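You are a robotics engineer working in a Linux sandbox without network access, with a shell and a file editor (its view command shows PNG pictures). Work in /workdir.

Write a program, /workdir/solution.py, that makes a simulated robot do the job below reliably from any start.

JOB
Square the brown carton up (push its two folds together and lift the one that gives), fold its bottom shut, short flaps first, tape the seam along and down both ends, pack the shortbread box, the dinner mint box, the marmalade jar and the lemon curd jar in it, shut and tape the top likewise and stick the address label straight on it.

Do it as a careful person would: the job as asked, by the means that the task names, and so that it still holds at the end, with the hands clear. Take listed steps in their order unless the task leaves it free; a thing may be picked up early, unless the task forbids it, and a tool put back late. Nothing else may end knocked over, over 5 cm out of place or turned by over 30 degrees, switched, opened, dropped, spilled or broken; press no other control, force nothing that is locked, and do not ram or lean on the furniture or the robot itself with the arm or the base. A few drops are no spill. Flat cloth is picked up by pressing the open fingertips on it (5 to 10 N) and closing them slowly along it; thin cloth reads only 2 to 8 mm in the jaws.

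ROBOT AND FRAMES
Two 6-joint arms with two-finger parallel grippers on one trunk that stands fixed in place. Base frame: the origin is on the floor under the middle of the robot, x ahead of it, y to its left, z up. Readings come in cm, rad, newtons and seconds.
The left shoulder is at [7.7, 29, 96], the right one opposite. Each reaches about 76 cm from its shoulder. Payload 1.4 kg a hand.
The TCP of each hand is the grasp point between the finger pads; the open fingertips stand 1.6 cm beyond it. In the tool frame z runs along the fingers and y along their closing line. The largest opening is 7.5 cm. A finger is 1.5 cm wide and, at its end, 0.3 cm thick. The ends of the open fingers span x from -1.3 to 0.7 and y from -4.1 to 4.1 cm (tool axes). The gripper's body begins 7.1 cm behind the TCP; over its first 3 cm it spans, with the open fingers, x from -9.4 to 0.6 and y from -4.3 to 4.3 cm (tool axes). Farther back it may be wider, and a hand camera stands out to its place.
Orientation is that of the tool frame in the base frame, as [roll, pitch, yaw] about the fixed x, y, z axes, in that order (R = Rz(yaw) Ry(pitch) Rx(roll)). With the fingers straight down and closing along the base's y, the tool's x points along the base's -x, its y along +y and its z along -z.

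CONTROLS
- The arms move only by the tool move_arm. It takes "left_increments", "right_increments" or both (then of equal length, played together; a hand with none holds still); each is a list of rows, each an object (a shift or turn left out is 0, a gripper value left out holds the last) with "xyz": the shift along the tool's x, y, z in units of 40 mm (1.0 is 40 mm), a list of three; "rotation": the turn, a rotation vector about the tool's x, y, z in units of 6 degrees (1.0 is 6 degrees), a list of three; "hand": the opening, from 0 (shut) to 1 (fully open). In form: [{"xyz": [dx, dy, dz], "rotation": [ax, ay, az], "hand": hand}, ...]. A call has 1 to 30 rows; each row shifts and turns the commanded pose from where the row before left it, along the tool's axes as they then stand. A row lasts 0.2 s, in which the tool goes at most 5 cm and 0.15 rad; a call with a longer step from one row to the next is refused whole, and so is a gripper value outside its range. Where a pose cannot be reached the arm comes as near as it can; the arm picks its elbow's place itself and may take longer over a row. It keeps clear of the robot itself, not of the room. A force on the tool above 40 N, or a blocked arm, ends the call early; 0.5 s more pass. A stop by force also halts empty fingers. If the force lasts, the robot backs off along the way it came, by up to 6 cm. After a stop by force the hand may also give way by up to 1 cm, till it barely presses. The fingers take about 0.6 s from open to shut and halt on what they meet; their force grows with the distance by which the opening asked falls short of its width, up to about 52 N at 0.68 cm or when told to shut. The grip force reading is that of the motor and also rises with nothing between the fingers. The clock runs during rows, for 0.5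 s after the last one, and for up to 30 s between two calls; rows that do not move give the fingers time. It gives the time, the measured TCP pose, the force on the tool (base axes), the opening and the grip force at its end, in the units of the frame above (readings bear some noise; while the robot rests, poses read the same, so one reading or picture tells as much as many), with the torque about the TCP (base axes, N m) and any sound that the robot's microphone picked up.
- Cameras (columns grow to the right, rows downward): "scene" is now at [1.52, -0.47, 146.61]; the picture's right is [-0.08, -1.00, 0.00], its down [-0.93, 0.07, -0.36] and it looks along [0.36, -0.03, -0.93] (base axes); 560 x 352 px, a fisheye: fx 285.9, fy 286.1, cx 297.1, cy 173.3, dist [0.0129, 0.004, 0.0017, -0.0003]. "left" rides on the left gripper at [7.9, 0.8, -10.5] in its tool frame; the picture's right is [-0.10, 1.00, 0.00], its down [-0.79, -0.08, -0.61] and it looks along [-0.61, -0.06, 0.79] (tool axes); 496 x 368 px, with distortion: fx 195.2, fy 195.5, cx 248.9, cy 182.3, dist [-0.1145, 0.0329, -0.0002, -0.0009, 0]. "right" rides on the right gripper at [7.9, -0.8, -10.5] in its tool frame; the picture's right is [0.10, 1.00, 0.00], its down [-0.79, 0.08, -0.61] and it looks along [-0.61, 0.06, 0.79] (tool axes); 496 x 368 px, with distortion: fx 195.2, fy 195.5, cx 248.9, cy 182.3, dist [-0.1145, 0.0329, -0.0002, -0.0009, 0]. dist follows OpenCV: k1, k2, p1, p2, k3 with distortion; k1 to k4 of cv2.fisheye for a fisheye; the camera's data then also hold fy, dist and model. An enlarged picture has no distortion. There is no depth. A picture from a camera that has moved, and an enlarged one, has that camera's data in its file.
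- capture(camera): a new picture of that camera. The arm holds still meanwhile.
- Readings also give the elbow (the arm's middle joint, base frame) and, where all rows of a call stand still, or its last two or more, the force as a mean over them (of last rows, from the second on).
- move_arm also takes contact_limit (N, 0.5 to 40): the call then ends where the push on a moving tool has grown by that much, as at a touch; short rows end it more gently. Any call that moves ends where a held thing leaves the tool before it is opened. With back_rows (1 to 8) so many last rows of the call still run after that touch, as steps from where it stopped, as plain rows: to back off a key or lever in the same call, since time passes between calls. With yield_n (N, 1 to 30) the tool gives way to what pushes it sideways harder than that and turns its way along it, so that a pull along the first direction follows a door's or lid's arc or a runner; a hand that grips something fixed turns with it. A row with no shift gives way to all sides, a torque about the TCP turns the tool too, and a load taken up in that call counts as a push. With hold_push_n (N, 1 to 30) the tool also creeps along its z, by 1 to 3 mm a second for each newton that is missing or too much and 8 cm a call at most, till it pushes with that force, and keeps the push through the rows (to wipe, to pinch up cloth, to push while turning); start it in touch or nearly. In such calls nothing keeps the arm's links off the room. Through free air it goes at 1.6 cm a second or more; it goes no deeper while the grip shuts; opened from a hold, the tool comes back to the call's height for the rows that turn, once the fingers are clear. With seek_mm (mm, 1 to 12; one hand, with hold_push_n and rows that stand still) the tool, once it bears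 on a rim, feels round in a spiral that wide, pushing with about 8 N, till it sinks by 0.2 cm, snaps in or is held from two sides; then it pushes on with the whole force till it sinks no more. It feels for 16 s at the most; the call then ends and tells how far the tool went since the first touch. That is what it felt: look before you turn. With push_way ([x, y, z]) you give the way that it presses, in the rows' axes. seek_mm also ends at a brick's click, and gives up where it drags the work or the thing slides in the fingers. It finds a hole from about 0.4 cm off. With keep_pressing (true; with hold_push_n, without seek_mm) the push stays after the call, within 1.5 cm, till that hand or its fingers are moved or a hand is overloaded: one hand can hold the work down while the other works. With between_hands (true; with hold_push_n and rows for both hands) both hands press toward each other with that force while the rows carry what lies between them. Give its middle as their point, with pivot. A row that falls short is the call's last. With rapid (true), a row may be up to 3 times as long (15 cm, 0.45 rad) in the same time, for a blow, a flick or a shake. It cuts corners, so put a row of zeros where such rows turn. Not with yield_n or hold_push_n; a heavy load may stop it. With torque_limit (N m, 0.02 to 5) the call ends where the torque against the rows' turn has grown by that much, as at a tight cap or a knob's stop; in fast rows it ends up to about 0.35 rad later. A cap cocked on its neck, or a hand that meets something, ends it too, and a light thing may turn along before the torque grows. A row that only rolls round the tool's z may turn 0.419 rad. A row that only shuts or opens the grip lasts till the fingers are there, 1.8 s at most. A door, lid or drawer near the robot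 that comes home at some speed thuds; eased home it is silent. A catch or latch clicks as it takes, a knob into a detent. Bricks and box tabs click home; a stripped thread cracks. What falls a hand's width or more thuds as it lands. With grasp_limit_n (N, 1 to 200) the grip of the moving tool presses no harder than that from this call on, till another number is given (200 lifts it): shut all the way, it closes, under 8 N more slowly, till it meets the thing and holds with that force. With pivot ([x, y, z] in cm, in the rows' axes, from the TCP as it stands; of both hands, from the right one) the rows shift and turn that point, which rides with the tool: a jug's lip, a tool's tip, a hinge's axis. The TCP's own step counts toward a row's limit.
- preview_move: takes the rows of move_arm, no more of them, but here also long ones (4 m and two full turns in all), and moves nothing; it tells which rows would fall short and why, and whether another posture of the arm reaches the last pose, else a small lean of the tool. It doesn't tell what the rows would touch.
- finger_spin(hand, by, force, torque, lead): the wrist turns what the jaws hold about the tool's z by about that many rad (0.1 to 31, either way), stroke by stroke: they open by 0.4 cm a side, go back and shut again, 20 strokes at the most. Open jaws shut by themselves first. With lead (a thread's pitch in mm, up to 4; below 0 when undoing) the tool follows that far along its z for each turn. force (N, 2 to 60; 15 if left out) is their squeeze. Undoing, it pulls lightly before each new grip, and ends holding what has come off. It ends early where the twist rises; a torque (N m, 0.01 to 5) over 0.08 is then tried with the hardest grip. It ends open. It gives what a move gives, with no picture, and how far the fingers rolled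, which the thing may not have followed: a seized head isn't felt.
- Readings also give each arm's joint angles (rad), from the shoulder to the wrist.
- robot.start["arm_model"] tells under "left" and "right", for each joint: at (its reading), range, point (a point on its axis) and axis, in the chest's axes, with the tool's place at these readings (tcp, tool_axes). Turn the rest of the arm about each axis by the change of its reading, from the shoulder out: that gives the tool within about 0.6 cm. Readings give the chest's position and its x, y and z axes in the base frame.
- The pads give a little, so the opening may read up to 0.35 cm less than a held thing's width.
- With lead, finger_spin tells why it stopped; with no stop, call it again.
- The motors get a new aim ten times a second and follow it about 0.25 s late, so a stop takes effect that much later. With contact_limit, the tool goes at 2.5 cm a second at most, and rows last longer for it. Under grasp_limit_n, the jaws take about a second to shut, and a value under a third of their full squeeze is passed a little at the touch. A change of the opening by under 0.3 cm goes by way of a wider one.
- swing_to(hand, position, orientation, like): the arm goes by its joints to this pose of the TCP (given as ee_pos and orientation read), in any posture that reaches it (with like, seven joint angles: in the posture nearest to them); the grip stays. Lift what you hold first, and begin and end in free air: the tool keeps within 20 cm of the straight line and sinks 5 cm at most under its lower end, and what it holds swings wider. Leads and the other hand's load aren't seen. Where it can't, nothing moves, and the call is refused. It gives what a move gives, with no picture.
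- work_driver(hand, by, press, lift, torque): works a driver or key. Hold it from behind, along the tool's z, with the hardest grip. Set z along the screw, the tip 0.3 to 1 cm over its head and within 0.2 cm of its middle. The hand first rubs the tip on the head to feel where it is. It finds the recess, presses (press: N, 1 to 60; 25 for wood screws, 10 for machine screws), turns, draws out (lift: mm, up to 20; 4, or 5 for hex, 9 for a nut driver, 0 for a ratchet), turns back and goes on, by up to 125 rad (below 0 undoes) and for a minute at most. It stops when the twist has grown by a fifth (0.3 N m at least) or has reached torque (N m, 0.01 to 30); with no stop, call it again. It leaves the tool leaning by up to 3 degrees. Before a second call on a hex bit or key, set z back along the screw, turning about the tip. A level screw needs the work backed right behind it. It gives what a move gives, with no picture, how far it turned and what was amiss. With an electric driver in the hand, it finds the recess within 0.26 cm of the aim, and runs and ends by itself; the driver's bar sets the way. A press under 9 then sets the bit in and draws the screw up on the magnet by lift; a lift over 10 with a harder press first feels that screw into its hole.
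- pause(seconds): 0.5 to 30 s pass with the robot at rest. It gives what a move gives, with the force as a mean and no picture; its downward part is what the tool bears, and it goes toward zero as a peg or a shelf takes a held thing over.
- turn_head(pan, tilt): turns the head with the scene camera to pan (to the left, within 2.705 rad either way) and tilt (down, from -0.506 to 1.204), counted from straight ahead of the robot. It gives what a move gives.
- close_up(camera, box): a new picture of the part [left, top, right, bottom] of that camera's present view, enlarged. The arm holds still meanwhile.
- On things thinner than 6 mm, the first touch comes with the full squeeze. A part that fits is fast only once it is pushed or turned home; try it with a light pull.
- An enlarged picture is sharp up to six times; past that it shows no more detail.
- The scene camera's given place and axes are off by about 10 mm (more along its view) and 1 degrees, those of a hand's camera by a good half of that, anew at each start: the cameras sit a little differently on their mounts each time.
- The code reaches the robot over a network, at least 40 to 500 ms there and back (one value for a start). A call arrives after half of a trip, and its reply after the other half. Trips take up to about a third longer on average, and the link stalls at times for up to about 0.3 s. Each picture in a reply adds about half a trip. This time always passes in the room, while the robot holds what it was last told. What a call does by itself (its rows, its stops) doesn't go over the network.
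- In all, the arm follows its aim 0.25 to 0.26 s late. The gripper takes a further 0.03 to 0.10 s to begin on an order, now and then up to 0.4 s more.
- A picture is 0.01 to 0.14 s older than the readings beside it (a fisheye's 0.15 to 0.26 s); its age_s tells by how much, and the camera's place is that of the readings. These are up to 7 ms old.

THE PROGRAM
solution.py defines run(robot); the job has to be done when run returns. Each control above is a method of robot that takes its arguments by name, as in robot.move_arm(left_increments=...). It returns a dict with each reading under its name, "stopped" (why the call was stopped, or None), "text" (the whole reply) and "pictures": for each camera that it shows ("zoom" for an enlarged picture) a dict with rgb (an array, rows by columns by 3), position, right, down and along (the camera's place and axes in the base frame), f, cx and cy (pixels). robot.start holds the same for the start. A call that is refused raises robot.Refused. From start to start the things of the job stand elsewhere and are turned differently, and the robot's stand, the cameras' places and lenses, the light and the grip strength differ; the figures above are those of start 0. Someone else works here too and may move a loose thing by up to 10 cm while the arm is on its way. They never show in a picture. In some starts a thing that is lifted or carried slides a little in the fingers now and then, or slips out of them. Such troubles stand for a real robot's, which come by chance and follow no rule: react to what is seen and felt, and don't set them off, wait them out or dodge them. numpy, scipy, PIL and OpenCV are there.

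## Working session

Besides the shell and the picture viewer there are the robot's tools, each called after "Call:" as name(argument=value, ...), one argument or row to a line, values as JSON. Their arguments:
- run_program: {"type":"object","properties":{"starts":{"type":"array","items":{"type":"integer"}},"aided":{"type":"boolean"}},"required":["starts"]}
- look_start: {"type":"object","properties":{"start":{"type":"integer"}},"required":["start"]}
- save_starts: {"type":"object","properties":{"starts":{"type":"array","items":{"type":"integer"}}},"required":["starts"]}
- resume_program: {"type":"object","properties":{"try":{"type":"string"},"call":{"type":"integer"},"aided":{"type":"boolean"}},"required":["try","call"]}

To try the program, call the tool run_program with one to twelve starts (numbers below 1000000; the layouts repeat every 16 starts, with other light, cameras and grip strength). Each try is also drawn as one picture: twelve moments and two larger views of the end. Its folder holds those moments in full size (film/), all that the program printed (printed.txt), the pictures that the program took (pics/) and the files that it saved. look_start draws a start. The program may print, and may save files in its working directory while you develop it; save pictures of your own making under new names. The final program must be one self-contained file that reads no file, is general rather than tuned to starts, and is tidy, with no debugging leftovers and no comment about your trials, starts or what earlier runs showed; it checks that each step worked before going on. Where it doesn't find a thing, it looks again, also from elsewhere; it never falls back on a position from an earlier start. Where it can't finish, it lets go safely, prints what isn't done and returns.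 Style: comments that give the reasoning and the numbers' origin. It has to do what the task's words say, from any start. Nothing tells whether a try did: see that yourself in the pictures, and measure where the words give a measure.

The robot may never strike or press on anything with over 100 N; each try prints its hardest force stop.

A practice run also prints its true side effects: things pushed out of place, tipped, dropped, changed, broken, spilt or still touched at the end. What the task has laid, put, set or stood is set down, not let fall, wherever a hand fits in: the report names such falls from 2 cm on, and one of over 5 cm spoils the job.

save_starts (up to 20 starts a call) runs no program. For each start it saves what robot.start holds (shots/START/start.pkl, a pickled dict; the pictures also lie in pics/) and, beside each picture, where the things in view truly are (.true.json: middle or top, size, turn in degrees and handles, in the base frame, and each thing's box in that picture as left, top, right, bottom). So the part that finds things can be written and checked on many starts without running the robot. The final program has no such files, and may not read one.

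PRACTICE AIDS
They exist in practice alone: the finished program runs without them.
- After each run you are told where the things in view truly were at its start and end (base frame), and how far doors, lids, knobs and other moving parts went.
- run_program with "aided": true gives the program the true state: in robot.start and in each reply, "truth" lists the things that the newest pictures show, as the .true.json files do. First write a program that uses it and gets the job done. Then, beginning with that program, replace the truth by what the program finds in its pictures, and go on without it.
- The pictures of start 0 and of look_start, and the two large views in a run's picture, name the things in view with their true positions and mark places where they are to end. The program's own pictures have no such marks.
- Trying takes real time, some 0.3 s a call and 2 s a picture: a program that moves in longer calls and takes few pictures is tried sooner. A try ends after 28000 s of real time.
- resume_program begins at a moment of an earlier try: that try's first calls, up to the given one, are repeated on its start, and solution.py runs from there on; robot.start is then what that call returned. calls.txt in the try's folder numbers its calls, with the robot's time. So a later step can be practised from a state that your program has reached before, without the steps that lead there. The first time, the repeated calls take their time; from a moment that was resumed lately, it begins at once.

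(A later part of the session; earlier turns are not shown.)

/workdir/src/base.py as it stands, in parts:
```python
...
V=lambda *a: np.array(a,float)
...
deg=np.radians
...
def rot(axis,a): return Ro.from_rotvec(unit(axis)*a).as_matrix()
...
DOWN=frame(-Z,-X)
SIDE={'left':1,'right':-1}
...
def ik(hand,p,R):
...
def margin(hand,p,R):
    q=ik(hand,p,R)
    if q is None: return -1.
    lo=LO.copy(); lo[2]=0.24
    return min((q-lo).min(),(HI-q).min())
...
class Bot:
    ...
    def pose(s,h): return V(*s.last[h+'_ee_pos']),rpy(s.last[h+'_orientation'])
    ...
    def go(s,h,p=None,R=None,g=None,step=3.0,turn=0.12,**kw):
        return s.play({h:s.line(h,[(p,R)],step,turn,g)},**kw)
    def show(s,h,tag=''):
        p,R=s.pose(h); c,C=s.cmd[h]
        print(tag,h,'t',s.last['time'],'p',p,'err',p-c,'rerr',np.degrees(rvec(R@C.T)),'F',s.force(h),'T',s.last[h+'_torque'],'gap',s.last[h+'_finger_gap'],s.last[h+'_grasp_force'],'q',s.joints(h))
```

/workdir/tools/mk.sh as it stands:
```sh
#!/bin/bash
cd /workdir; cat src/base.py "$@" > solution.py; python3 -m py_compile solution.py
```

```bash
cd /workdir; cat runs/004*/printed.txt | grep -v '^left_\|^chest\|^head'
```

```text
start right t 0.0 p [ 22.12 -50.33 102.12] err [0. 0. 0.] rerr [0. 0. 0.] F [-0.8 -0.3  0.1] T [-0.02, -0.01, 0.0] gap 7.49 0.1 q [-0.77  0.07  1.59  1.47  1.58 -0.77]
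zero right t 0.8 p [ 22.13 -50.33 102.12] err [0.01 0.   0.  ] rerr [0. 0. 0.] F [ 0.  -0.1  0.3] T [0.02, -0.03, 0.02] gap 7.49 0.0 q [-0.77  0.07  1.59  1.47  1.58 -0.77]
time: 0.8
right_ee_pos: [22.13, -50.33, 102.12]
right_orientation: [-3.126, -0.004, 3.14]
right_force: [0.0, -0.1, 0.3]
right_mean force: [0.09, -0.14, -0.15]
right_torque: [0.02, -0.03, 0.02]
right_finger_gap: 7.49
right_grasp_force: 0.0
right_joint angles: [-0.773, 0.068, 0.0, 1.593, 1.473, 1.585, -0.771]
right_elbow: [8.72, -32.58, 122.31]
right joints allow a turn about the tool's z of: [2.967, -1.222]
a right t 3.0 p [ 34.65 -35.17  95.07] err [-0.35 -0.17  0.07] rerr [-0.03 -0.11  0.03] F [-3.2 -0.1 -1.1] T [0.0, 0.02, 0.05] gap 7.49 0.2 q [-0.15  0.24  1.67  1.23  1.57 -0.16]
zero right t 3.8 p [ 34.69 -35.13  95.02] err [-0.31 -0.13  0.02] rerr [ 0.09 -0.11  0.03] F [-1.1  1.1 -0.2] T [0.04, 0.01, -0.01] gap 7.49 0.1 q [-0.15  0.24  1.67  1.23  1.57 -0.15]
b right t 5.8 p [ 45.08 -20.04  85.04] err [ 0.08 -0.04  0.04] rerr [ 0.22 -0.21 -0.48] F [-6.  -2.2 -0.9] T [0.01, 0.02, 0.03] gap 7.49 0.0 q [ 0.27  0.75  1.31  1.08  1.57 -0.22]
zero right t 6.5 p [ 45.13 -20.02  85.09] err [ 0.13 -0.02  0.09] rerr [ 0.27 -0.31 -0.37] F [-2.1 -1.3 -0.1] T [0.01, -0.03, 0.03] gap 7.49 0.0 q [ 0.27  0.75  1.3   1.08  1.57 -0.22]
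a right t 8.5 p [ 35.27 -34.88  94.86] err [ 0.27  0.12 -0.14] rerr [-0.09 -0.17  0.49] F [ 6.6 -1.   1.5] T [0.06, 0.0, 0.06] gap 7.49 0.1 q [-0.14  0.26  1.65  1.23  1.57 -0.15]
zero right t 9.3 p [ 35.19 -34.96  94.84] err [ 0.19  0.04 -0.16] rerr [-0.09 -0.    0.32] F [1.7 0.1 0.2] T [0.0, -0.03, 0.0] gap 7.49 0.1 q [-0.14  0.26  1.65  1.23  1.57 -0.15]
b right t 11.3 p [ 44.83 -19.97  85.06] err [-0.17  0.03  0.06] rerr [ 0.07 -0.09 -0.54] F [-7.4 -3.1  0.5] T [0.0, 0.0, -0.03] gap 7.49 0.0 q [ 0.28  0.75  1.32  1.08  1.57 -0.21]
zero right t 12.1 p [ 44.93 -19.95  85.06] err [-0.07  0.05  0.06] rerr [ 0.1  -0.14 -0.54] F [-2.6 -1.7  0.1] T [-0.01, -0.02, 0.0] gap 7.49 0.2 q [ 0.28  0.75  1.31  1.08  1.57 -0.21]
a right t 14.1 p [ 35.19 -35.11  94.74] err [ 0.19 -0.11 -0.26] rerr [-0.21 -0.11  0.03] F [6.1 0.2 2.2] T [0.07, 0.03, 0.06] gap 7.49 0.0 q [-0.15  0.26  1.66  1.22  1.57 -0.15]
zero right t 14.8 p [ 35.17 -35.07  94.73] err [ 0.17 -0.07 -0.27] rerr [-0.09 -0.    0.09] F [2.3 0.  0.3] T [-0.02, 0.01, 0.01] gap 7.49 0.0 q [-0.15  0.26  1.66  1.22  1.57 -0.15]
b right t 16.8 p [ 44.97 -20.11  84.99] err [-0.03 -0.11 -0.01] rerr [ 0.14 -0.19 -0.48] F [-6.7 -2.6 -0.6] T [0.0, -0.07, -0.01] gap 7.49 0.2 q [ 0.27  0.75  1.31  1.08  1.57 -0.22]
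zero right t 17.6 p [ 45.  -20.1  85. ] err [ 0.  -0.1  0. ] rerr [ 0.17 -0.24 -0.48] F [-2.8 -1.3  0.7] T [-0.02, -0.02, -0.04] gap 7.49 0.1 q [ 0.27  0.75  1.31  1.07  1.57 -0.22]
small right t 18.4 p [ 45.05 -19.93  85.06] err [ 0.05 -0.13  0.06] rerr [ 0.17 -0.24 -0.37] F [-7.2 -2.6 -1.8] T [0.01, -0.05, 0.01] gap 7.49 0.2 q [ 0.28  0.75  1.31  1.08  1.57 -0.22]
small right t 19.2 p [ 45.08 -19.74  85.07] err [ 0.08 -0.14  0.07] rerr [ 0.11 -0.27 -0.02] F [-3.5 -0.8 -0.5] T [0.03, -0.01, 0.0] gap 7.49 0.0 q [ 0.28  0.75  1.3   1.08  1.57 -0.22]
small right t 19.9 p [ 45.04 -19.48  85.11] err [ 0.04 -0.08  0.11] rerr [ 0.22 -0.34 -0.02] F [-2.  -1.7 -0.7] T [0.03, -0.04, 0.03] gap 7.49 0.0 q [ 0.29  0.75  1.3   1.08  1.57 -0.21]
small right t 20.7 p [ 45.04 -19.29  85.17] err [ 0.04 -0.09  0.17] rerr [ 0.22 -0.34 -0.02] F [-3.  -0.7 -0.5] T [0.04, -0.01, 0.03] gap 7.49 0.1 q [ 0.29  0.76  1.29  1.08  1.57 -0.21]
small right t 21.5 p [ 45.05 -19.13  85.14] err [ 0.05 -0.13  0.14] rerr [ 0.22 -0.34 -0.02] F [-0.9 -0.8  0.6] T [-0.02, 0.03, 0.02] gap 7.49 0.0 q [ 0.29  0.76  1.29  1.09  1.57 -0.21]
small right t 22.3 p [ 45.04 -19.2   85.13] err [0.04 0.   0.13] rerr [ 0.21 -0.34 -0.14] F [-1.4 -1.1  0.4] T [0.02, -0.01, 0.0] gap 7.49 0.1 q [ 0.29  0.76  1.29  1.09  1.57 -0.21]
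small right t 23.1 p [ 44.98 -19.35  85.05] err [-0.02  0.05  0.05] rerr [ 0.08 -0.22 -0.25] F [2.4 1.7 0.3] T [0.02, -0.02, -0.04] gap 7.49 0.1 q [ 0.29  0.76  1.29  1.08  1.57 -0.21]
small right t 23.9 p [ 45.01 -19.49  85.04] err [0.01 0.11 0.04] rerr [ 0.03 -0.11 -0.14] F [-0.4  0.2  0. ] T [0.01, -0.02, 0.0] gap 7.49 0.1 q [ 0.29  0.76  1.3   1.09  1.57 -0.21]
small right t 24.6 p [ 45.   -19.72  84.95] err [ 0.    0.08 -0.05] rerr [ 0.08  0.04 -0.25] F [0.8 0.3 0.2] T [-0.03, 0.02, -0.06] gap 7.49 0.2 q [ 0.28  0.76  1.3   1.08  1.57 -0.22]
small right t 25.4 p [ 44.94 -19.89  84.87] err [-0.06  0.11 -0.13] rerr [-0.03  0.24 -0.14] F [-1.5  0.4 -0.5] T [0.0, 0.01, -0.01] gap 7.49 0.2 q [ 0.28  0.76  1.3   1.08  1.57 -0.22]
smallz right t 26.2 p [ 44.9  -19.89  84.9 ] err [-0.1   0.11 -0.3 ] rerr [-0.03  0.24 -0.14] F [-0.6  0.8  0.1] T [0.02, -0.03, -0.01] gap 7.49 0.1 q [ 0.28  0.76  1.3   1.08  1.57 -0.22]
smallz right t 27.0 p [ 44.94 -19.91  85.03] err [-0.06  0.09 -0.37] rerr [-0.03  0.24 -0.14] F [-0.3  0.4 -1.1] T [-0.01, -0.03, -0.02] gap 7.49 0.1 q [ 0.28  0.76  1.3   1.09  1.57 -0.22]
smallz right t 27.8 p [ 44.85 -19.93  85.16] err [-0.15  0.07 -0.44] rerr [-0.01  0.45 -0.14] F [0.2 0.5 0. ] T [0.0, -0.03, 0.02] gap 7.49 0.1 q [ 0.28  0.76  1.3   1.1   1.57 -0.22]
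smallz right t 28.6 p [ 44.9  -19.87  85.44] err [-0.1   0.13 -0.36] rerr [-0.06  0.3  -0.14] F [3.3 1.  0.3] T [0.02, -0.01, -0.02] gap 7.49 0.1 q [ 0.28  0.75  1.29  1.1   1.57 -0.22]
smallz right t 29.5 p [ 44.78 -19.91  85.58] err [-0.22  0.09 -0.42] rerr [-0.07  0.55 -0.14] F [-1.1 -0.1 -0.6] T [-0.01, -0.02, 0.0] gap 7.49 0.0 q [ 0.28  0.75  1.29  1.11  1.57 -0.22]
right hand would fall short: row 2 (row 2: joint 4 at its end (1 is at the shoulder); short by 71.7 cm and 0.0 rad; no clear posture reaches the last pose from here)
shut right t 31.2 p [ 39.88 -20.01  79.85] err [-0.12 -0.01 -0.15] rerr [-0.26  0.63  0.32] F [ 3.2  1.6 -0.9] T [0.0, 0.06, 0.05] gap 0.0 38.6 q [0.26 0.66 1.69 0.8  1.57 0.25]
press right t 32.0 p [ 40.07 -20.01  79.67] err [ 0.07 -0.01  0.17] rerr [-0.09  0.11  0.32] F [3.6 2.  0. ] T [-0.02, 0.09, -0.01] gap 0.0 38.3 q [0.26 0.66 1.7  0.79 1.57 0.25]
press right t 32.8 p [ 40.15 -19.99  79.33] err [0.15 0.01 0.33] rerr [-0.03 -0.17  0.26] F [-1.8 -0.8  0.3] T [0.0, 0.01, 0.03] gap 0.0 38.3 q [0.26 0.67 1.7  0.77 1.57 0.25]
press right t 33.5 p [ 40.08 -19.99  78.8 ] err [0.08 0.01 0.3 ] rerr [-0.09 -0.17  0.21] F [-1.4 -0.6  1.2] T [0.0, 0.02, 0.02] gap 0.0 38.2 q [0.26 0.68 1.71 0.75 1.57 0.25]
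press right t 34.3 p [ 40.05 -19.93  78.31] err [0.05 0.07 0.31] rerr [-0.09 -0.17  0.21] F [-1.6 -0.6  2.2] T [0.0, 0.03, 0.02] gap 0.0 38.3 q [0.26 0.69 1.72 0.73 1.57 0.25]
press right t 35.1 p [ 39.96 -19.99  77.76] err [-0.04  0.01  0.26] rerr [-0.21  0.23  0.21] F [-2.2  1.1 -0.3] T [0.05, -0.01, 0.03] gap 0.0 38.0 q [0.26 0.7  1.72 0.73 1.57 0.25]
press right t 35.9 p [ 40.15 -19.92  77.24] err [0.15 0.08 0.24] rerr [-0.09 -0.17  0.21] F [1.1 0.4 0.7] T [0.0, 0.0, 0.03] gap 0.0 38.5 q [0.26 0.71 1.72 0.71 1.57 0.25]
press right t 36.7 p [ 40.22 -19.94  76.85] err [0.22 0.06 0.35] rerr [ 0.03 -0.29  0.09] F [3.7 0.7 2. ] T [-0.02, -0.04, -0.01] gap 0.0 38.4 q [0.26 0.72 1.72 0.69 1.57 0.25]
press right t 37.5 p [ 40.2  -19.9   76.79] err [0.2  0.1  0.79] rerr [ 0.03 -0.29  0.21] F [-1.6 -0.3  4.9] T [0.01, 0.01, 0.04] gap 0.0 38.2 q [0.26 0.72 1.72 0.69 1.57 0.25]
press right t 38.2 p [ 40.21 -19.91  76.75] err [0.21 0.09 1.25] rerr [ 0.03 -0.29  0.09] F [1.5 0.9 6.9] T [-0.02, 0.01, 0.0] gap 0.0 38.4 q [0.26 0.72 1.72 0.69 1.57 0.25]
press right t 39.0 p [ 40.22 -19.89  76.72] err [0.22 0.11 1.72] rerr [ 0.03 -0.29  0.21] F [-0.3 -0.1  9.5] T [-0.04, -0.03, 0.01] gap 0.0 38.0 q [0.26 0.73 1.72 0.69 1.57 0.25]
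press right t 39.8 p [ 40.2  -19.84  76.68] err [0.2  0.16 2.18] rerr [ 0.03 -0.17  0.21] F [-1.7 -0.4 11.6] T [-0.02, -0.03, 0.02] gap 0.0 38.4 q [0.26 0.73 1.72 0.69 1.57 0.26]
press right t 40.6 p [ 40.22 -19.9   76.63] err [0.22 0.1  2.63] rerr [ 0.03 -0.17  0.21] F [-2.7 -1.7 13.9] T [-0.03, -0.11, -0.02] gap 0.0 38.5 q [0.26 0.73 1.72 0.69 1.57 0.26]
zero right t 41.5 p [ 40.22 -19.89  76.64] err [0.22 0.11 2.64] rerr [ 0.03 -0.17  0.21] F [-3.4 -1.2 14. ] T [-0.02, -0.08, 0.01] gap 0.0 38.8 q [0.26 0.73 1.72 0.69 1.57 0.26]
zero right t 42.2 p [ 40.22 -19.89  76.64] err [0.22 0.11 2.64] rerr [ 0.03 -0.17  0.21] F [-3.3 -0.5 14. ] T [-0.05, -0.11, 0.0] gap 0.0 38.5 q [0.26 0.73 1.72 0.69 1.57 0.26]
up right t 43.4 p [ 39.88 -20.06  81.79] err [-0.12 -0.06 -0.21] rerr [-0.09  0.17  0.09] F [-0.4  0.2 -2.2] T [0.02, -0.07, 0.02] gap 0.0 38.5 q [0.26 0.62 1.67 0.85 1.57 0.25]
STOP stopped in row 10 (right hand): the force on the tool changed by as much as was asked; the commanded pose now lies on the row's line, as far along as the tool got
touch right t 45.9 p [ 40.03 -19.87  78.24] err [0. 0. 0.] rerr [0. 0. 0.] F [ 0.7  1.1 -0.2] T [-0.01, -0.01, -0.01] gap 0.0 38.6 q [0.26 0.69 1.71 0.74 1.57 0.26]
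time: 45.9
right_ee_pos: [40.03, -19.87, 78.24]
right_orientation: [3.141, 0.002, -3.138]
right_force: [0.7, 1.1, -0.2]
right_torque: [-0.01, -0.01, -0.01]
right_finger_gap: 0.0
right_grasp_force: 38.6
right_joint angles: [0.258, 0.689, 0.0, 1.714, 0.737, 1.573, 0.255]
right_elbow: [24.2, -25.21, 116.41]
right joints allow a turn about the tool's z of: [1.745, -2.443]
stopped in row 10 (right hand): the force on the tool changed by as much as was asked; the commanded pose now lies on the row's line, as far along as the tool got
zero right t 46.7 p [ 39.96 -19.91  78.26] err [-0.07 -0.04  0.02] rerr [-0.13  0.23 -0.11] F [ 0.9 -0.8 -1.1] T [0.02, 0.0, 0.0] gap 0.0 38.9 q [0.26 0.69 1.71 0.74 1.57 0.26]
up right t 47.7 p [ 39.81 -20.09  82.13] err [-0.19 -0.09  0.13] rerr [-0.21  0.52 -0.09] F [-6.7 -0.5 -1.2] T [0.03, -0.05, 0.06] gap 0.0 38.6 q [0.26 0.61 1.67 0.87 1.57 0.26]
STOP stopped in row 9 (right hand): the force on the tool changed by as much as was asked; the commanded pose now lies on the row's line, as far along as the tool got
touch right t 51.7 p [ 39.8  -20.06  76.89] err [0. 0. 0.] rerr [0. 0. 0.] F [1.9 1.2 1.4] T [-0.06, 0.02, 0.02] gap 0.0 38.5 q [0.26 0.72 1.73 0.7  1.57 0.26]
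time: 51.7
right_ee_pos: [39.8, -20.06, 76.89]
right_orientation: [-3.14, -0.007, 3.138]
right_force: [1.9, 1.2, 1.4]
right_torque: [-0.06, 0.02, 0.02]
right_finger_gap: 0.0
right_grasp_force: 38.5
right_joint angles: [0.255, 0.719, 0.0, 1.73, 0.702, 1.571, 0.258]
right_elbow: [24.8, -25.09, 115.89]
right joints allow a turn about the tool's z of: [1.745, -2.443]
stopped in row 9 (right hand): the force on the tool changed by as much as was asked; the commanded pose now lies on the row's line, as far along as the tool got
zero right t 52.5 p [ 39.79 -20.03  76.9 ] err [-0.01  0.03  0.01] rerr [ 0.   -0.    0.11] F [4.2 0.8 0. ] T [-0.01, -0.01, 0.02] gap 0.0 39.0 q [0.26 0.72 1.73 0.7  1.57 0.26]
up right t 53.4 p [ 40.08 -20.07  81.44] err [ 0.08 -0.07 -0.56] rerr [-0.09  0.29 -0.21] F [ 0.9  1.1 -2.2] T [0.03, -0.04, -0.05] gap 0.0 38.3 q [0.25 0.63 1.67 0.85 1.57 0.26]
up right t 55.2 p [ 40.16 -20.07  99.88] err [ 0.16 -0.07 -0.12] rerr [ 0.09 -0.52 -0.09] F [-7.2 -2.3 -3.1] T [0.03, -0.05, -0.01] gap 0.0 37.9 q [0.25 0.51 1.1  1.52 1.57 0.25]
unreach right t 56.0 p [ 40.17 -20.04 100.1 ] err [  0.17  -0.04 -11.9 ] rerr [ 0.21 -0.63 -0.09] F [-3.  -1.9 -2. ] T [0.02, 0.02, 0.0] gap 0.0 38.1 q [0.25 0.51 1.1  1.52 1.57 0.25]
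time: 56.0
right_ee_pos: [40.17, -20.04, 100.1]
right_orientation: [3.138, 0.011, 3.14]
right_force: [-3.0, -1.9, -2.0]
right_torque: [0.02, 0.02, 0.0]
right_finger_gap: 0.0
right_grasp_force: 38.1
right_joint angles: [0.253, 0.508, 0.0, 1.098, 1.524, 1.571, 0.253]
right_elbow: [20.4, -26.3, 119.1]
right hand out of reach, approached as far as the arm can: row 1 (row 1: joint 4 at its end (1 is at the shoulder); short by 2.6 cm and 0.0 rad)
right joints allow a turn about the tool's z of: [1.745, -2.443]
back right t 57.4 p [ 40.32 -19.86  88.45] err [  0.32   0.14 -11.55] rerr [ 0.32 -1.15 -0.09] F [0.9 0.3 1.6] T [0.05, 0.07, 0.0] gap 0.0 37.9 q [0.26 0.52 1.54 1.06 1.57 0.26]
```

```bash
cd /workdir; cat >> src/base.py <<'E'
import time, builtins
_LOG=None
def log(*a):
    global _LOG
    if _LOG is None: _LOG=open('log.txt','w')
    builtins.print(*a,file=_LOG,flush=True)
print=log
def project(c,P):
    d=np.atleast_2d(P)-c['position']; x,y,z=d@c['right'],d@c['down'],d@c['along']
    k=c.get('dist')
    if c.get('model')=='fisheye':
        r=np.hypot(x,y)+1e-12; t=np.arctan2(r,z); s=t*(1+k[0]*t**2+k[1]*t**4+k[2]*t**6+k[3]*t**8)/r; u,v=x*s,y*s
    else:
        u,v=x/z,y/z
        if k is not None:
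            r2=u*u+v*v; s=1+k[0]*r2+k[1]*r2**2+k[4]*r2**3
            u,v=u*s+2*k[2]*u*v+k[3]*(r2+2*u*u),v*s+k[2]*(r2+2*v*v)+2*k[3]*u*v
    o=np.column_stack([c['cx']+c['f']*u,c['cy']+c.get('fy',c['f'])*v])
    return o[0] if np.ndim(P)==1 else o
def camof(b,name):
    if name=='scene': return b.scene
    c=dict(b.hcam[name]); p,R=b.pose(name); p0,R0=b.hpose[name]; M=R@R0.T
    for k in('right','down','along'): c[k]=M@c[k]
    c['position']=p+M@(c['position']-p0); return c
def setup(b):
    st=b.r.start
    pics=dict(st.get('pictures') or {})
    for n in('scene','left','right'):
        if n not in pics: pics[n]=b.r.capture(camera=n)['pictures'][n]
    b.scene=pics['scene']; b.hcam={h:pics[h] for h in SIDE}; b.hpose={h:b.pose(h) for h in SIDE}
def head(b,pan,tilt):
    b.last=b.r.turn_head(pan=pan,tilt=tilt); b.scene=b.r.capture(camera='scene')['pictures']['scene']
def zoom(b,name,P,size):
    c=camof(b,name); u,v=project(c,np.asarray(P,float)); w=size/2/np.linalg.norm(P-c['position'])*c['f']
    H,W=c['rgb'].shape[:2]
    r=b.r.close_up(camera=name,box=[int(max(0,u-w)),int(max(0,v-w)),int(min(W,u+w)),int(min(H,v+w))])
    b.truth={t['name']:t for t in r.get('truth',[])}
    return r['pictures']['zoom']
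E
cat > exp/e2.py <<'E'
def run(robot):
    b=Bot(robot); setup(b); h='right'; t0=time.time()
    head(b,-0.5,0.85)
    Rg=rot(Z,deg(10)); c=V(51.4,-41.6,76.9); H=V(42.5,-44.9,76.9)
    zoom(b,'scene',c,38)
    b.go(h,V(40,-43,90),Rg@DOWN)
    zoom(b,h,c+V(3,0,0),25)
    b.go(h,V(55,-41,86),Rg@DOWN)
    zoom(b,h,c+V(10,0,0),18)
    b.go(h,V(45,-41,92),Rg@DOWN)
    b.go(h,H+V(0,0,8),Rg@DOWN,g=1)
    b.go(h,H+V(0,0,0),Rg@DOWN,step=2)
    b.go(h,g=0); b.show(h,'grip')
    b.go(h,H+V(0,0,15),step=2); b.show(h,'lift')
    print(time.time()-t0,b.last['time'])
    # show it to the head camera
    b.go('left',V(25,45,100))
    for R,p in [(rot(X,deg(80))@DOWN,V(38,-10,105)),(rot(X,deg(-70))@DOWN,V(38,-25,105)),(rot(Y,deg(-70))@DOWN,V(42,-22,105)),(rot(Z,deg(60))@rot(Y,deg(-30))@DOWN,V(40,-20,103))]:
        print(ik(h,p,R),margin(h,p,R))
        b.go(h,p,R); b.show(h)
        G=p+R@DOWN.T@V(10,1.7,0)
        z=zoom(b,'scene',G,34); print(b.truth.get('red tape gun'))
        zoom(b,'scene',p+R@DOWN.T@V(19,1.7,0),17)
    print(time.time()-t0,b.last['time'])
E
tools/mk.sh exp/e2.py; python3 - <<'E'
import sys; sys.path.insert(0,'src')
from base import *
import builtins
for R,p in [(rot(X,deg(80))@DOWN,V(38,-10,105)),(rot(X,deg(-70))@DOWN,V(38,-25,105)),(rot(Y,deg(-70))@DOWN,V(42,-22,105)),(rot(Z,deg(60))@rot(Y,deg(-30))@DOWN,V(40,-20,103))]:
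    builtins.print(ik('right',p,R),margin('right',p,R))
E
cat > tools/sheet.py <<'E'
import sys,glob,cv2,numpy as np,os
# sheet.py run pattern cols size [first last]
run=sorted(glob.glob(f'/workdir/runs/{sys.argv[1]}*'))[-1]; pat=sys.argv[2]; cols=int(sys.argv[3]); S=int(sys.argv[4])
fs=sorted(glob.glob(f'{run}/pics/*{pat}*.png')) if not pat.startswith('@') else sorted(glob.glob(f'{run}/{pat[1:]}'))
if len(sys.argv)>5: fs=fs[int(sys.argv[5]):(int(sys.argv[6]) if len(sys.argv)>6 else None)]
ims=[]
for f in fs:
    im=cv2.imread(f); k=S/max(im.shape[:2]); im=cv2.resize(im,None,fx=k,fy=k,interpolation=cv2.INTER_AREA if k<1 else cv2.INTER_CUBIC)
    cv2.putText(im,os.path.basename(f)[:-4],(3,14),0,.45,(0,255,255),1); ims.append(im)
Hh=max(i.shape[0] for i in ims)
ims=[np.pad(i,((0,Hh-i.shape[0]),(0,S-i.shape[1]),(0,0))) for i in ims]
while len(ims)%cols: ims.append(np.zeros_like(ims[0]))
cv2.imwrite('/workdir/tmp/s.png',np.vstack([np.hstack(ims[i:i+cols]) for i in range(0,len(ims),cols)])); print(run,len(fs))
E
```

```text
[0.1  0.26 1.84 0.53 0.2  0.52] 0.1655031888974893
[0.52 0.9  0.8  2.37 2.53 1.03] -0.8373654819795724
[ 0.35 -0.42  2.33  0.02  1.9   0.12] 0.7211727386480509
[ 0.19  0.11  1.53  1.14  1.18 -0.79] 0.3961444873536686
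```

```bash
cd /workdir; sed -i 's/(rot(X,deg(-70))@DOWN,V(38,-25,105))/(rot(Z,deg(-35))@rot(X,deg(100))@DOWN,V(38,-28,105))/' exp/e2.py; tools/mk.sh exp/e2.py; python3 - <<'E'
import sys; sys.path.insert(0,'src')
from base import *
import builtins
for R,p in [(rot(Z,deg(-35))@rot(X,deg(100))@DOWN,V(38,-28,105))]:
    builtins.print(ik('right',p,R),margin('right',p,R))
E
```

```text
[-0.49  0.52  2.44 -2.35  0.21  2.53] -0.8132577667373364
```

Call:
run_program(
  starts=[0],
  aided=true,
)

```text
start 0: the program ran to its end; ended at 22 s after 25 calls; force stops 0; side effects: gift tape gun is still touched; picture: runs/005_start0/film.png
truly, at the start (base frame, cm): shortbread box middle [65.5, 14.0, 75.8], turned 95.0 degrees; brown carton inside top [43.0, 0.0, 82.8], turned -90.0 degrees; dinner mint box middle [66.2, -5.2, 75.5], turned 116.0 degrees; marmalade jar middle [49.9, 34.3, 77.0], turned 111.0 degrees; lemon curd jar middle [41.6, 35.6, 77.0], turned -94.0 degrees; address label middle [68.5, -23.5, 81.5], turned -90.0 degrees; brown carton left bottom flap middle [38.5, 3.5, 74.9], turned to 0.0 degrees (shut 90.0, open 0.0); brown carton front bottom flap middle [38.1, 0.0, 74.2], turned to 0.0 degrees (shut 90.0, open 0.0); brown carton left wall middle [47.5, 3.5, 74.9], turned to 2.0 degrees (shut 90.0, open 0.0); red tape gun middle [51.4, -41.6, 76.9], turned 10.0 degrees; brown carton right bottom flap middle [38.5, -20.5, 74.5], turned to -0.0 degrees (shut 90.0, open 0.0); brown carton left top flap middle [56.5, 3.5, 74.9], turned to 0.0 degrees (shut 90.0, open 0.0); brown carton back bottom flap middle [38.1, -17.0, 75.2], turned to 0.0 degrees (shut 90.0, open 0.0); brown carton back wall middle [47.5, -17.0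, 75.2], turned to 178.0 degrees (shut 90.0, open 0.0); microwave timer dial middle [58.0, 46.6, 100.7], turned to 0.0 degrees (shut 0.0, open 300.0); microwave power dial middle [58.0, 46.6, 110.4], turned to 180.0 degrees (shut 0.0, open 180.0)
truly, at the end (base frame, cm): shortbread box middle [65.5, 14.0, 75.8], turned 95.0 degrees; brown carton inside top [43.0, 0.0, 82.8], turned -90.0 degrees; dinner mint box middle [66.2, -5.2, 75.5], turned 116.0 degrees; marmalade jar middle [49.9, 34.3, 77.0], turned 111.0 degrees; lemon curd jar middle [41.6, 35.6, 77.0], turned -94.0 degrees; address label middle [68.5, -23.5, 81.5], turned -90.0 degrees; red tape gun middle [47.1, -21.3, 104.6], turned -1.0 degrees; brown carton back bottom flap middle [38.1, -17.0, 75.2], turned to 0.0 degrees (shut 90.0, open 0.0); brown carton back wall middle [47.5, -17.0, 75.2], turned to 178.0 degrees (shut 90.0, open 0.0); microwave timer dial middle [58.0, 46.6, 100.7], turned to 0.0 degrees (shut 0.0, open 300.0); microwave power dial middle [58.0, 46.6, 110.4], turned to 180.0 degrees (shut 0.0, open 180.0); brown carton back top flap middle [56.9, -17.0, 75.2], turned to 0.0 degrees (shut 90.0, open 0.0); brown carton front bottom flap middle [38.1, 0.0, 74.2], turned to 0.0 degrees (shut 90.0, open 0.0); brown carton left bottom flap middle [38.5, 3.5, 74.9], turned to 0.0 degrees (shut 90.0, open 0.0); brown carton left wall middle [47.5, 3.5, 74.9], turned to 2.0 degrees (shut 90.0, open 0.0); brown carton front top flap middle [56.9, 0.0, 74.2], turned to 0.0 degrees (shut 90.0, open 0.0)
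truly, parts that move: brown carton left bottom flap turns from 90 (shut) to 0 (open) degrees: 0 at the start, 0 to 0 on the way, 0 at the end; brown carton front bottom flap turns from 90 (shut) to 0 (open) degrees: 0 at the start, 0 to 0 on the way, 0 at the end; brown carton left wall turns from 90 (shut) to 0 (open) degrees: 2 at the start, 2 to 2 on the way, 2 at the end; brown carton right bottom flap turns from 90 (shut) to 0 (open) degrees: -0 at the start, -0 to -0 on the way, -0 at the end; brown carton left top flap turns from 90 (shut) to 0 (open) degrees: 0 at the start, 0 to 0 on the way, 0 at the end; brown carton back bottom flap turns from 90 (shut) to 0 (open) degrees: 0 at the start, 0 to 0 on the way, 0 at the end; brown carton back wall turns from 90 (shut) to 0 (open) degrees: 178 at the start, 178 to 178 on the way, 178 at the end; microwave timer dial turns from 0 (shut) to 300 (open) degrees: 0 at the start, 0 to 0 on the way, 0 at the end
```

```bash
cd /workdir; ls runs/005*; cat runs/005*/log.txt; python3 tools/sheet.py 005 zoom 4 400
```

```text
calls.txt
film
film.png
log.txt
pics
printed.txt
solution.py
grip right t 10.1 p [ 39.52 -45.39  77.77] err [-2.98 -0.49  0.87] rerr [-0.32 -0.35  0.4 ] F [0.2 0.9 0.5] T [-0.12, -0.06, 0.03] gap 2.18 52.1 q [-0.37  0.72  1.68  0.73  1.57 -0.55]
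lift right t 12.3 p [ 38.19 -45.09  91.05] err [-4.31 -0.19 -0.85] rerr [ 0.48  4.04 -0.04] F [-2.1  0.9 -6. ] T [-0.09, 0.49, -0.01] gap 2.2 51.9 q [-0.37  0.56  1.4   1.25  1.59 -0.54]
17.54851508140564 12.3
[0.1  0.26 1.84 0.53 0.2  0.52] 0.1655031888974893
 right t 18.2 p [ 35.24 -10.54 103.19] err [-2.76 -0.54 -1.81] rerr [-5.14  6.71 -2.47] F [ 5.3 -2.  -3.4] T [-0.35, 0.57, -0.06] gap 2.18 52.0 q [0.1  0.18 1.96 0.61 0.29 0.53]
{'name': 'red tape gun', 'centre': [47.1, -6.9, 101.7], 'size': [30.7, 12.5, 5.8], 'yaw': 15.0, 'tilt': 79, 'foot_top_z': [91.1, 112.2], 'handles': [[38.0, -9.6, 102.5]]}
[-0.49  0.52  2.44 -2.35  0.21  2.53] -0.8132577667373364
 right t 19.9 p [ 35.26 -21.24 104.58] err [-2.74  6.76 -0.42] rerr [-4.52 10.58 13.14] F [ 0.7  0.9 -2.7] T [0.0, 0.63, -0.13] gap 2.18 51.5 q [-0.3   0.12  2.59 -1.33  0.1   1.88]
{'name': 'red tape gun', 'centre': [47.8, -21.9, 103.1], 'size': [30.7, 12.5, 5.8], 'yaw': -2.0, 'tilt': 95, 'foot_top_z': [93.4, 112.9], 'handles': [[38.3, -21.3, 103.5]]}
[ 0.35 -0.42  2.33  0.02  1.9   0.12] 0.7211727386480509
 right t 20.8 p [ 34.8  -21.13 104.33] err [-7.2   0.87 -0.67] rerr [89.33 42.31 34.47] F [ 1.7 -1.9 -4.7] T [0.06, 0.7, 0.06] gap 2.18 51.9 q [-0.3   0.08  2.59 -1.14  0.08  1.75]
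{'name': 'red tape gun', 'centre': [47.3, -21.5, 103.9], 'size': [30.7, 12.5, 5.8], 'yaw': -2.0, 'tilt': 94, 'foot_top_z': [94.7, 113.2], 'handles': [[37.8, -21.1, 104.0]]}
[ 0.19  0.11  1.53  1.14  1.18 -0.79] 0.3961444873536686
 right t 21.8 p [ 34.62 -21.06 104.52] err [-5.38 -1.06  1.52] rerr [ 77.14  57.73 -41.69] F [-1.   1.6 -2.2] T [-0.01, 0.64, -0.07] gap 2.18 52.1 q [-0.29  0.14  2.59 -1.4   0.06  1.9 ]
{'name': 'red tape gun', 'centre': [47.1, -21.3, 104.6], 'size': [30.7, 12.5, 5.8], 'yaw': -1.0, 'tilt': 93, 'foot_top_z': [95.8, 113.3], 'handles': [[37.6, -21.0, 104.3]]}
43.9813768863678 21.8
/workdir/runs/005_start0 11
```

View /workdir/tmp/s.png

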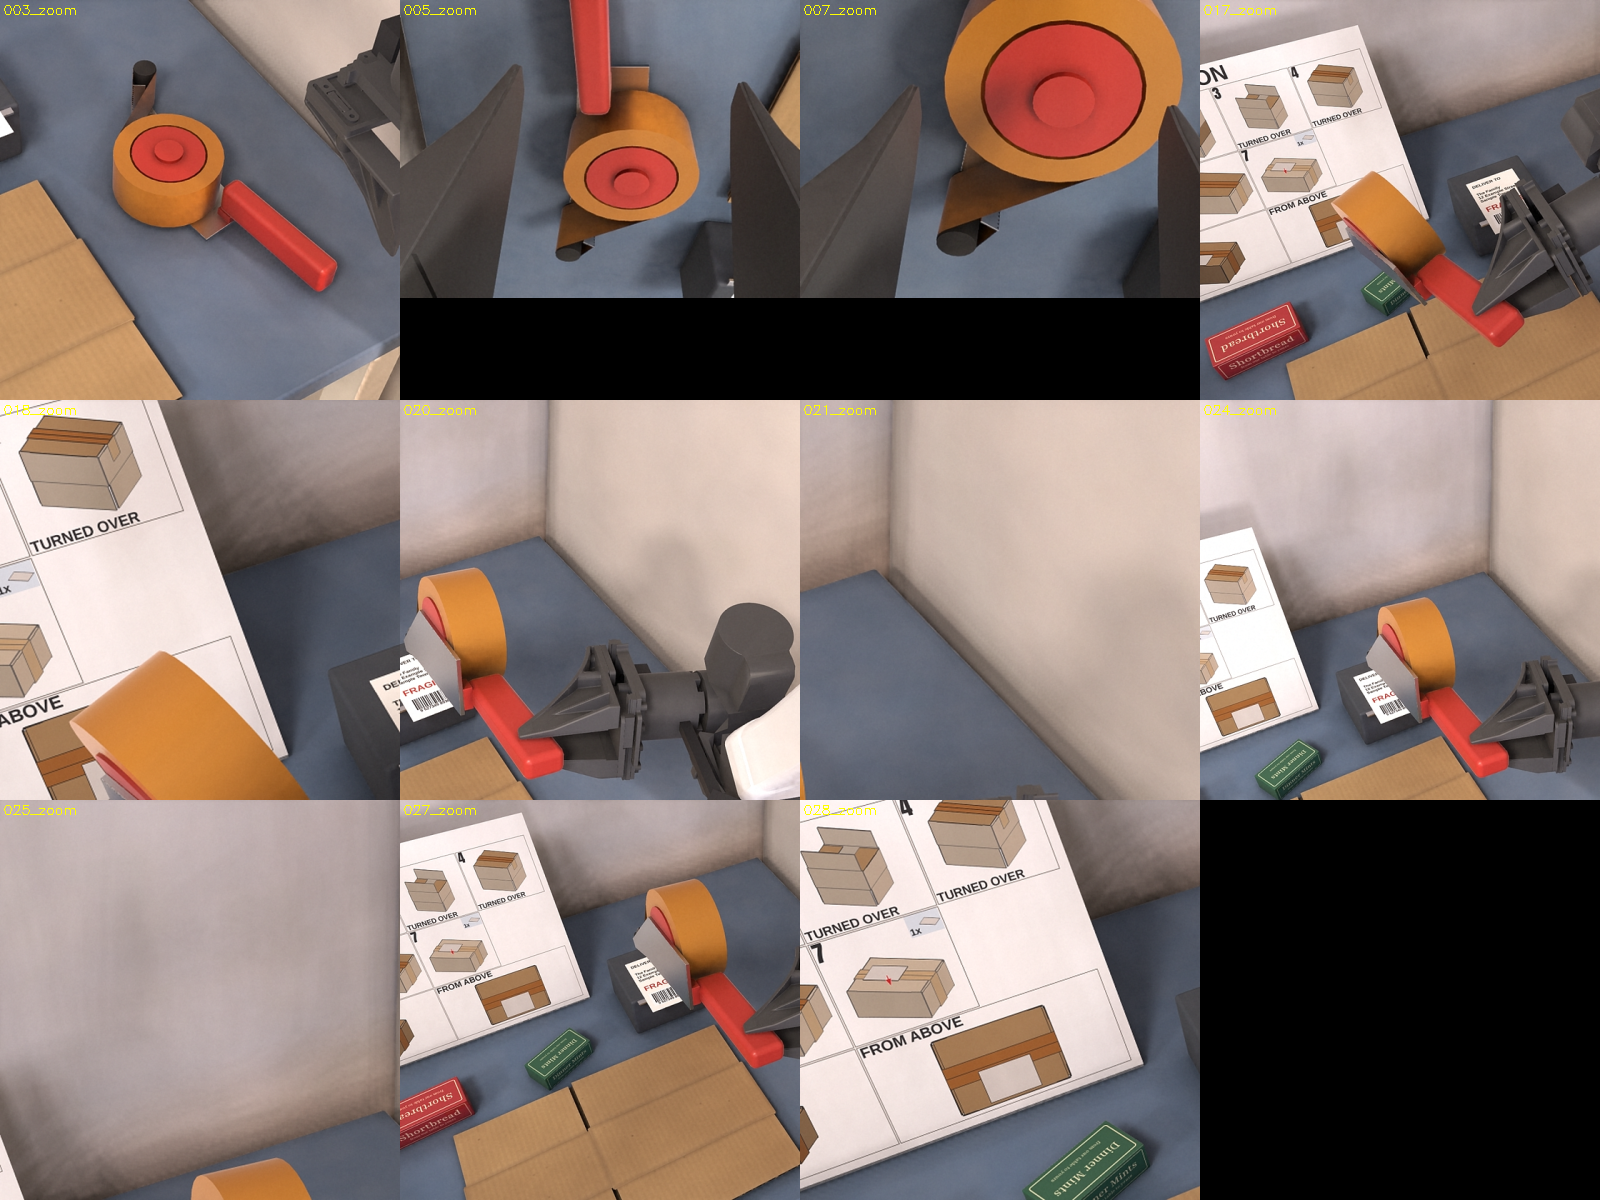

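```bash
cd /workdir; python3 -c "
import cv2,numpy as np
a=cv2.imread('runs/005_start0/pics/007_zoom.png');b=cv2.imread('runs/005_start0/pics/003_zoom.png');c=cv2.imread('runs/003_start5/pics/009_zoom.png');d=cv2.imread('runs/005_start0/pics/005_zoom.png')
print(a.shape)
g=lambda x:(255*(x/255.)**.6).astype(np.uint8)
r=lambda x:cv2.resize(g(x),(600,600),interpolation=cv2.INTER_CUBIC)
cv2.imwrite('tmp/s.png',np.vstack([np.hstack([r(a[150:350,120:320]),r(b[60:220,130:290])]),np.hstack([r(c[90:220,190:320]),r(d[200:350,160:310])])]))
"
```

```text
(369, 496, 3)
```

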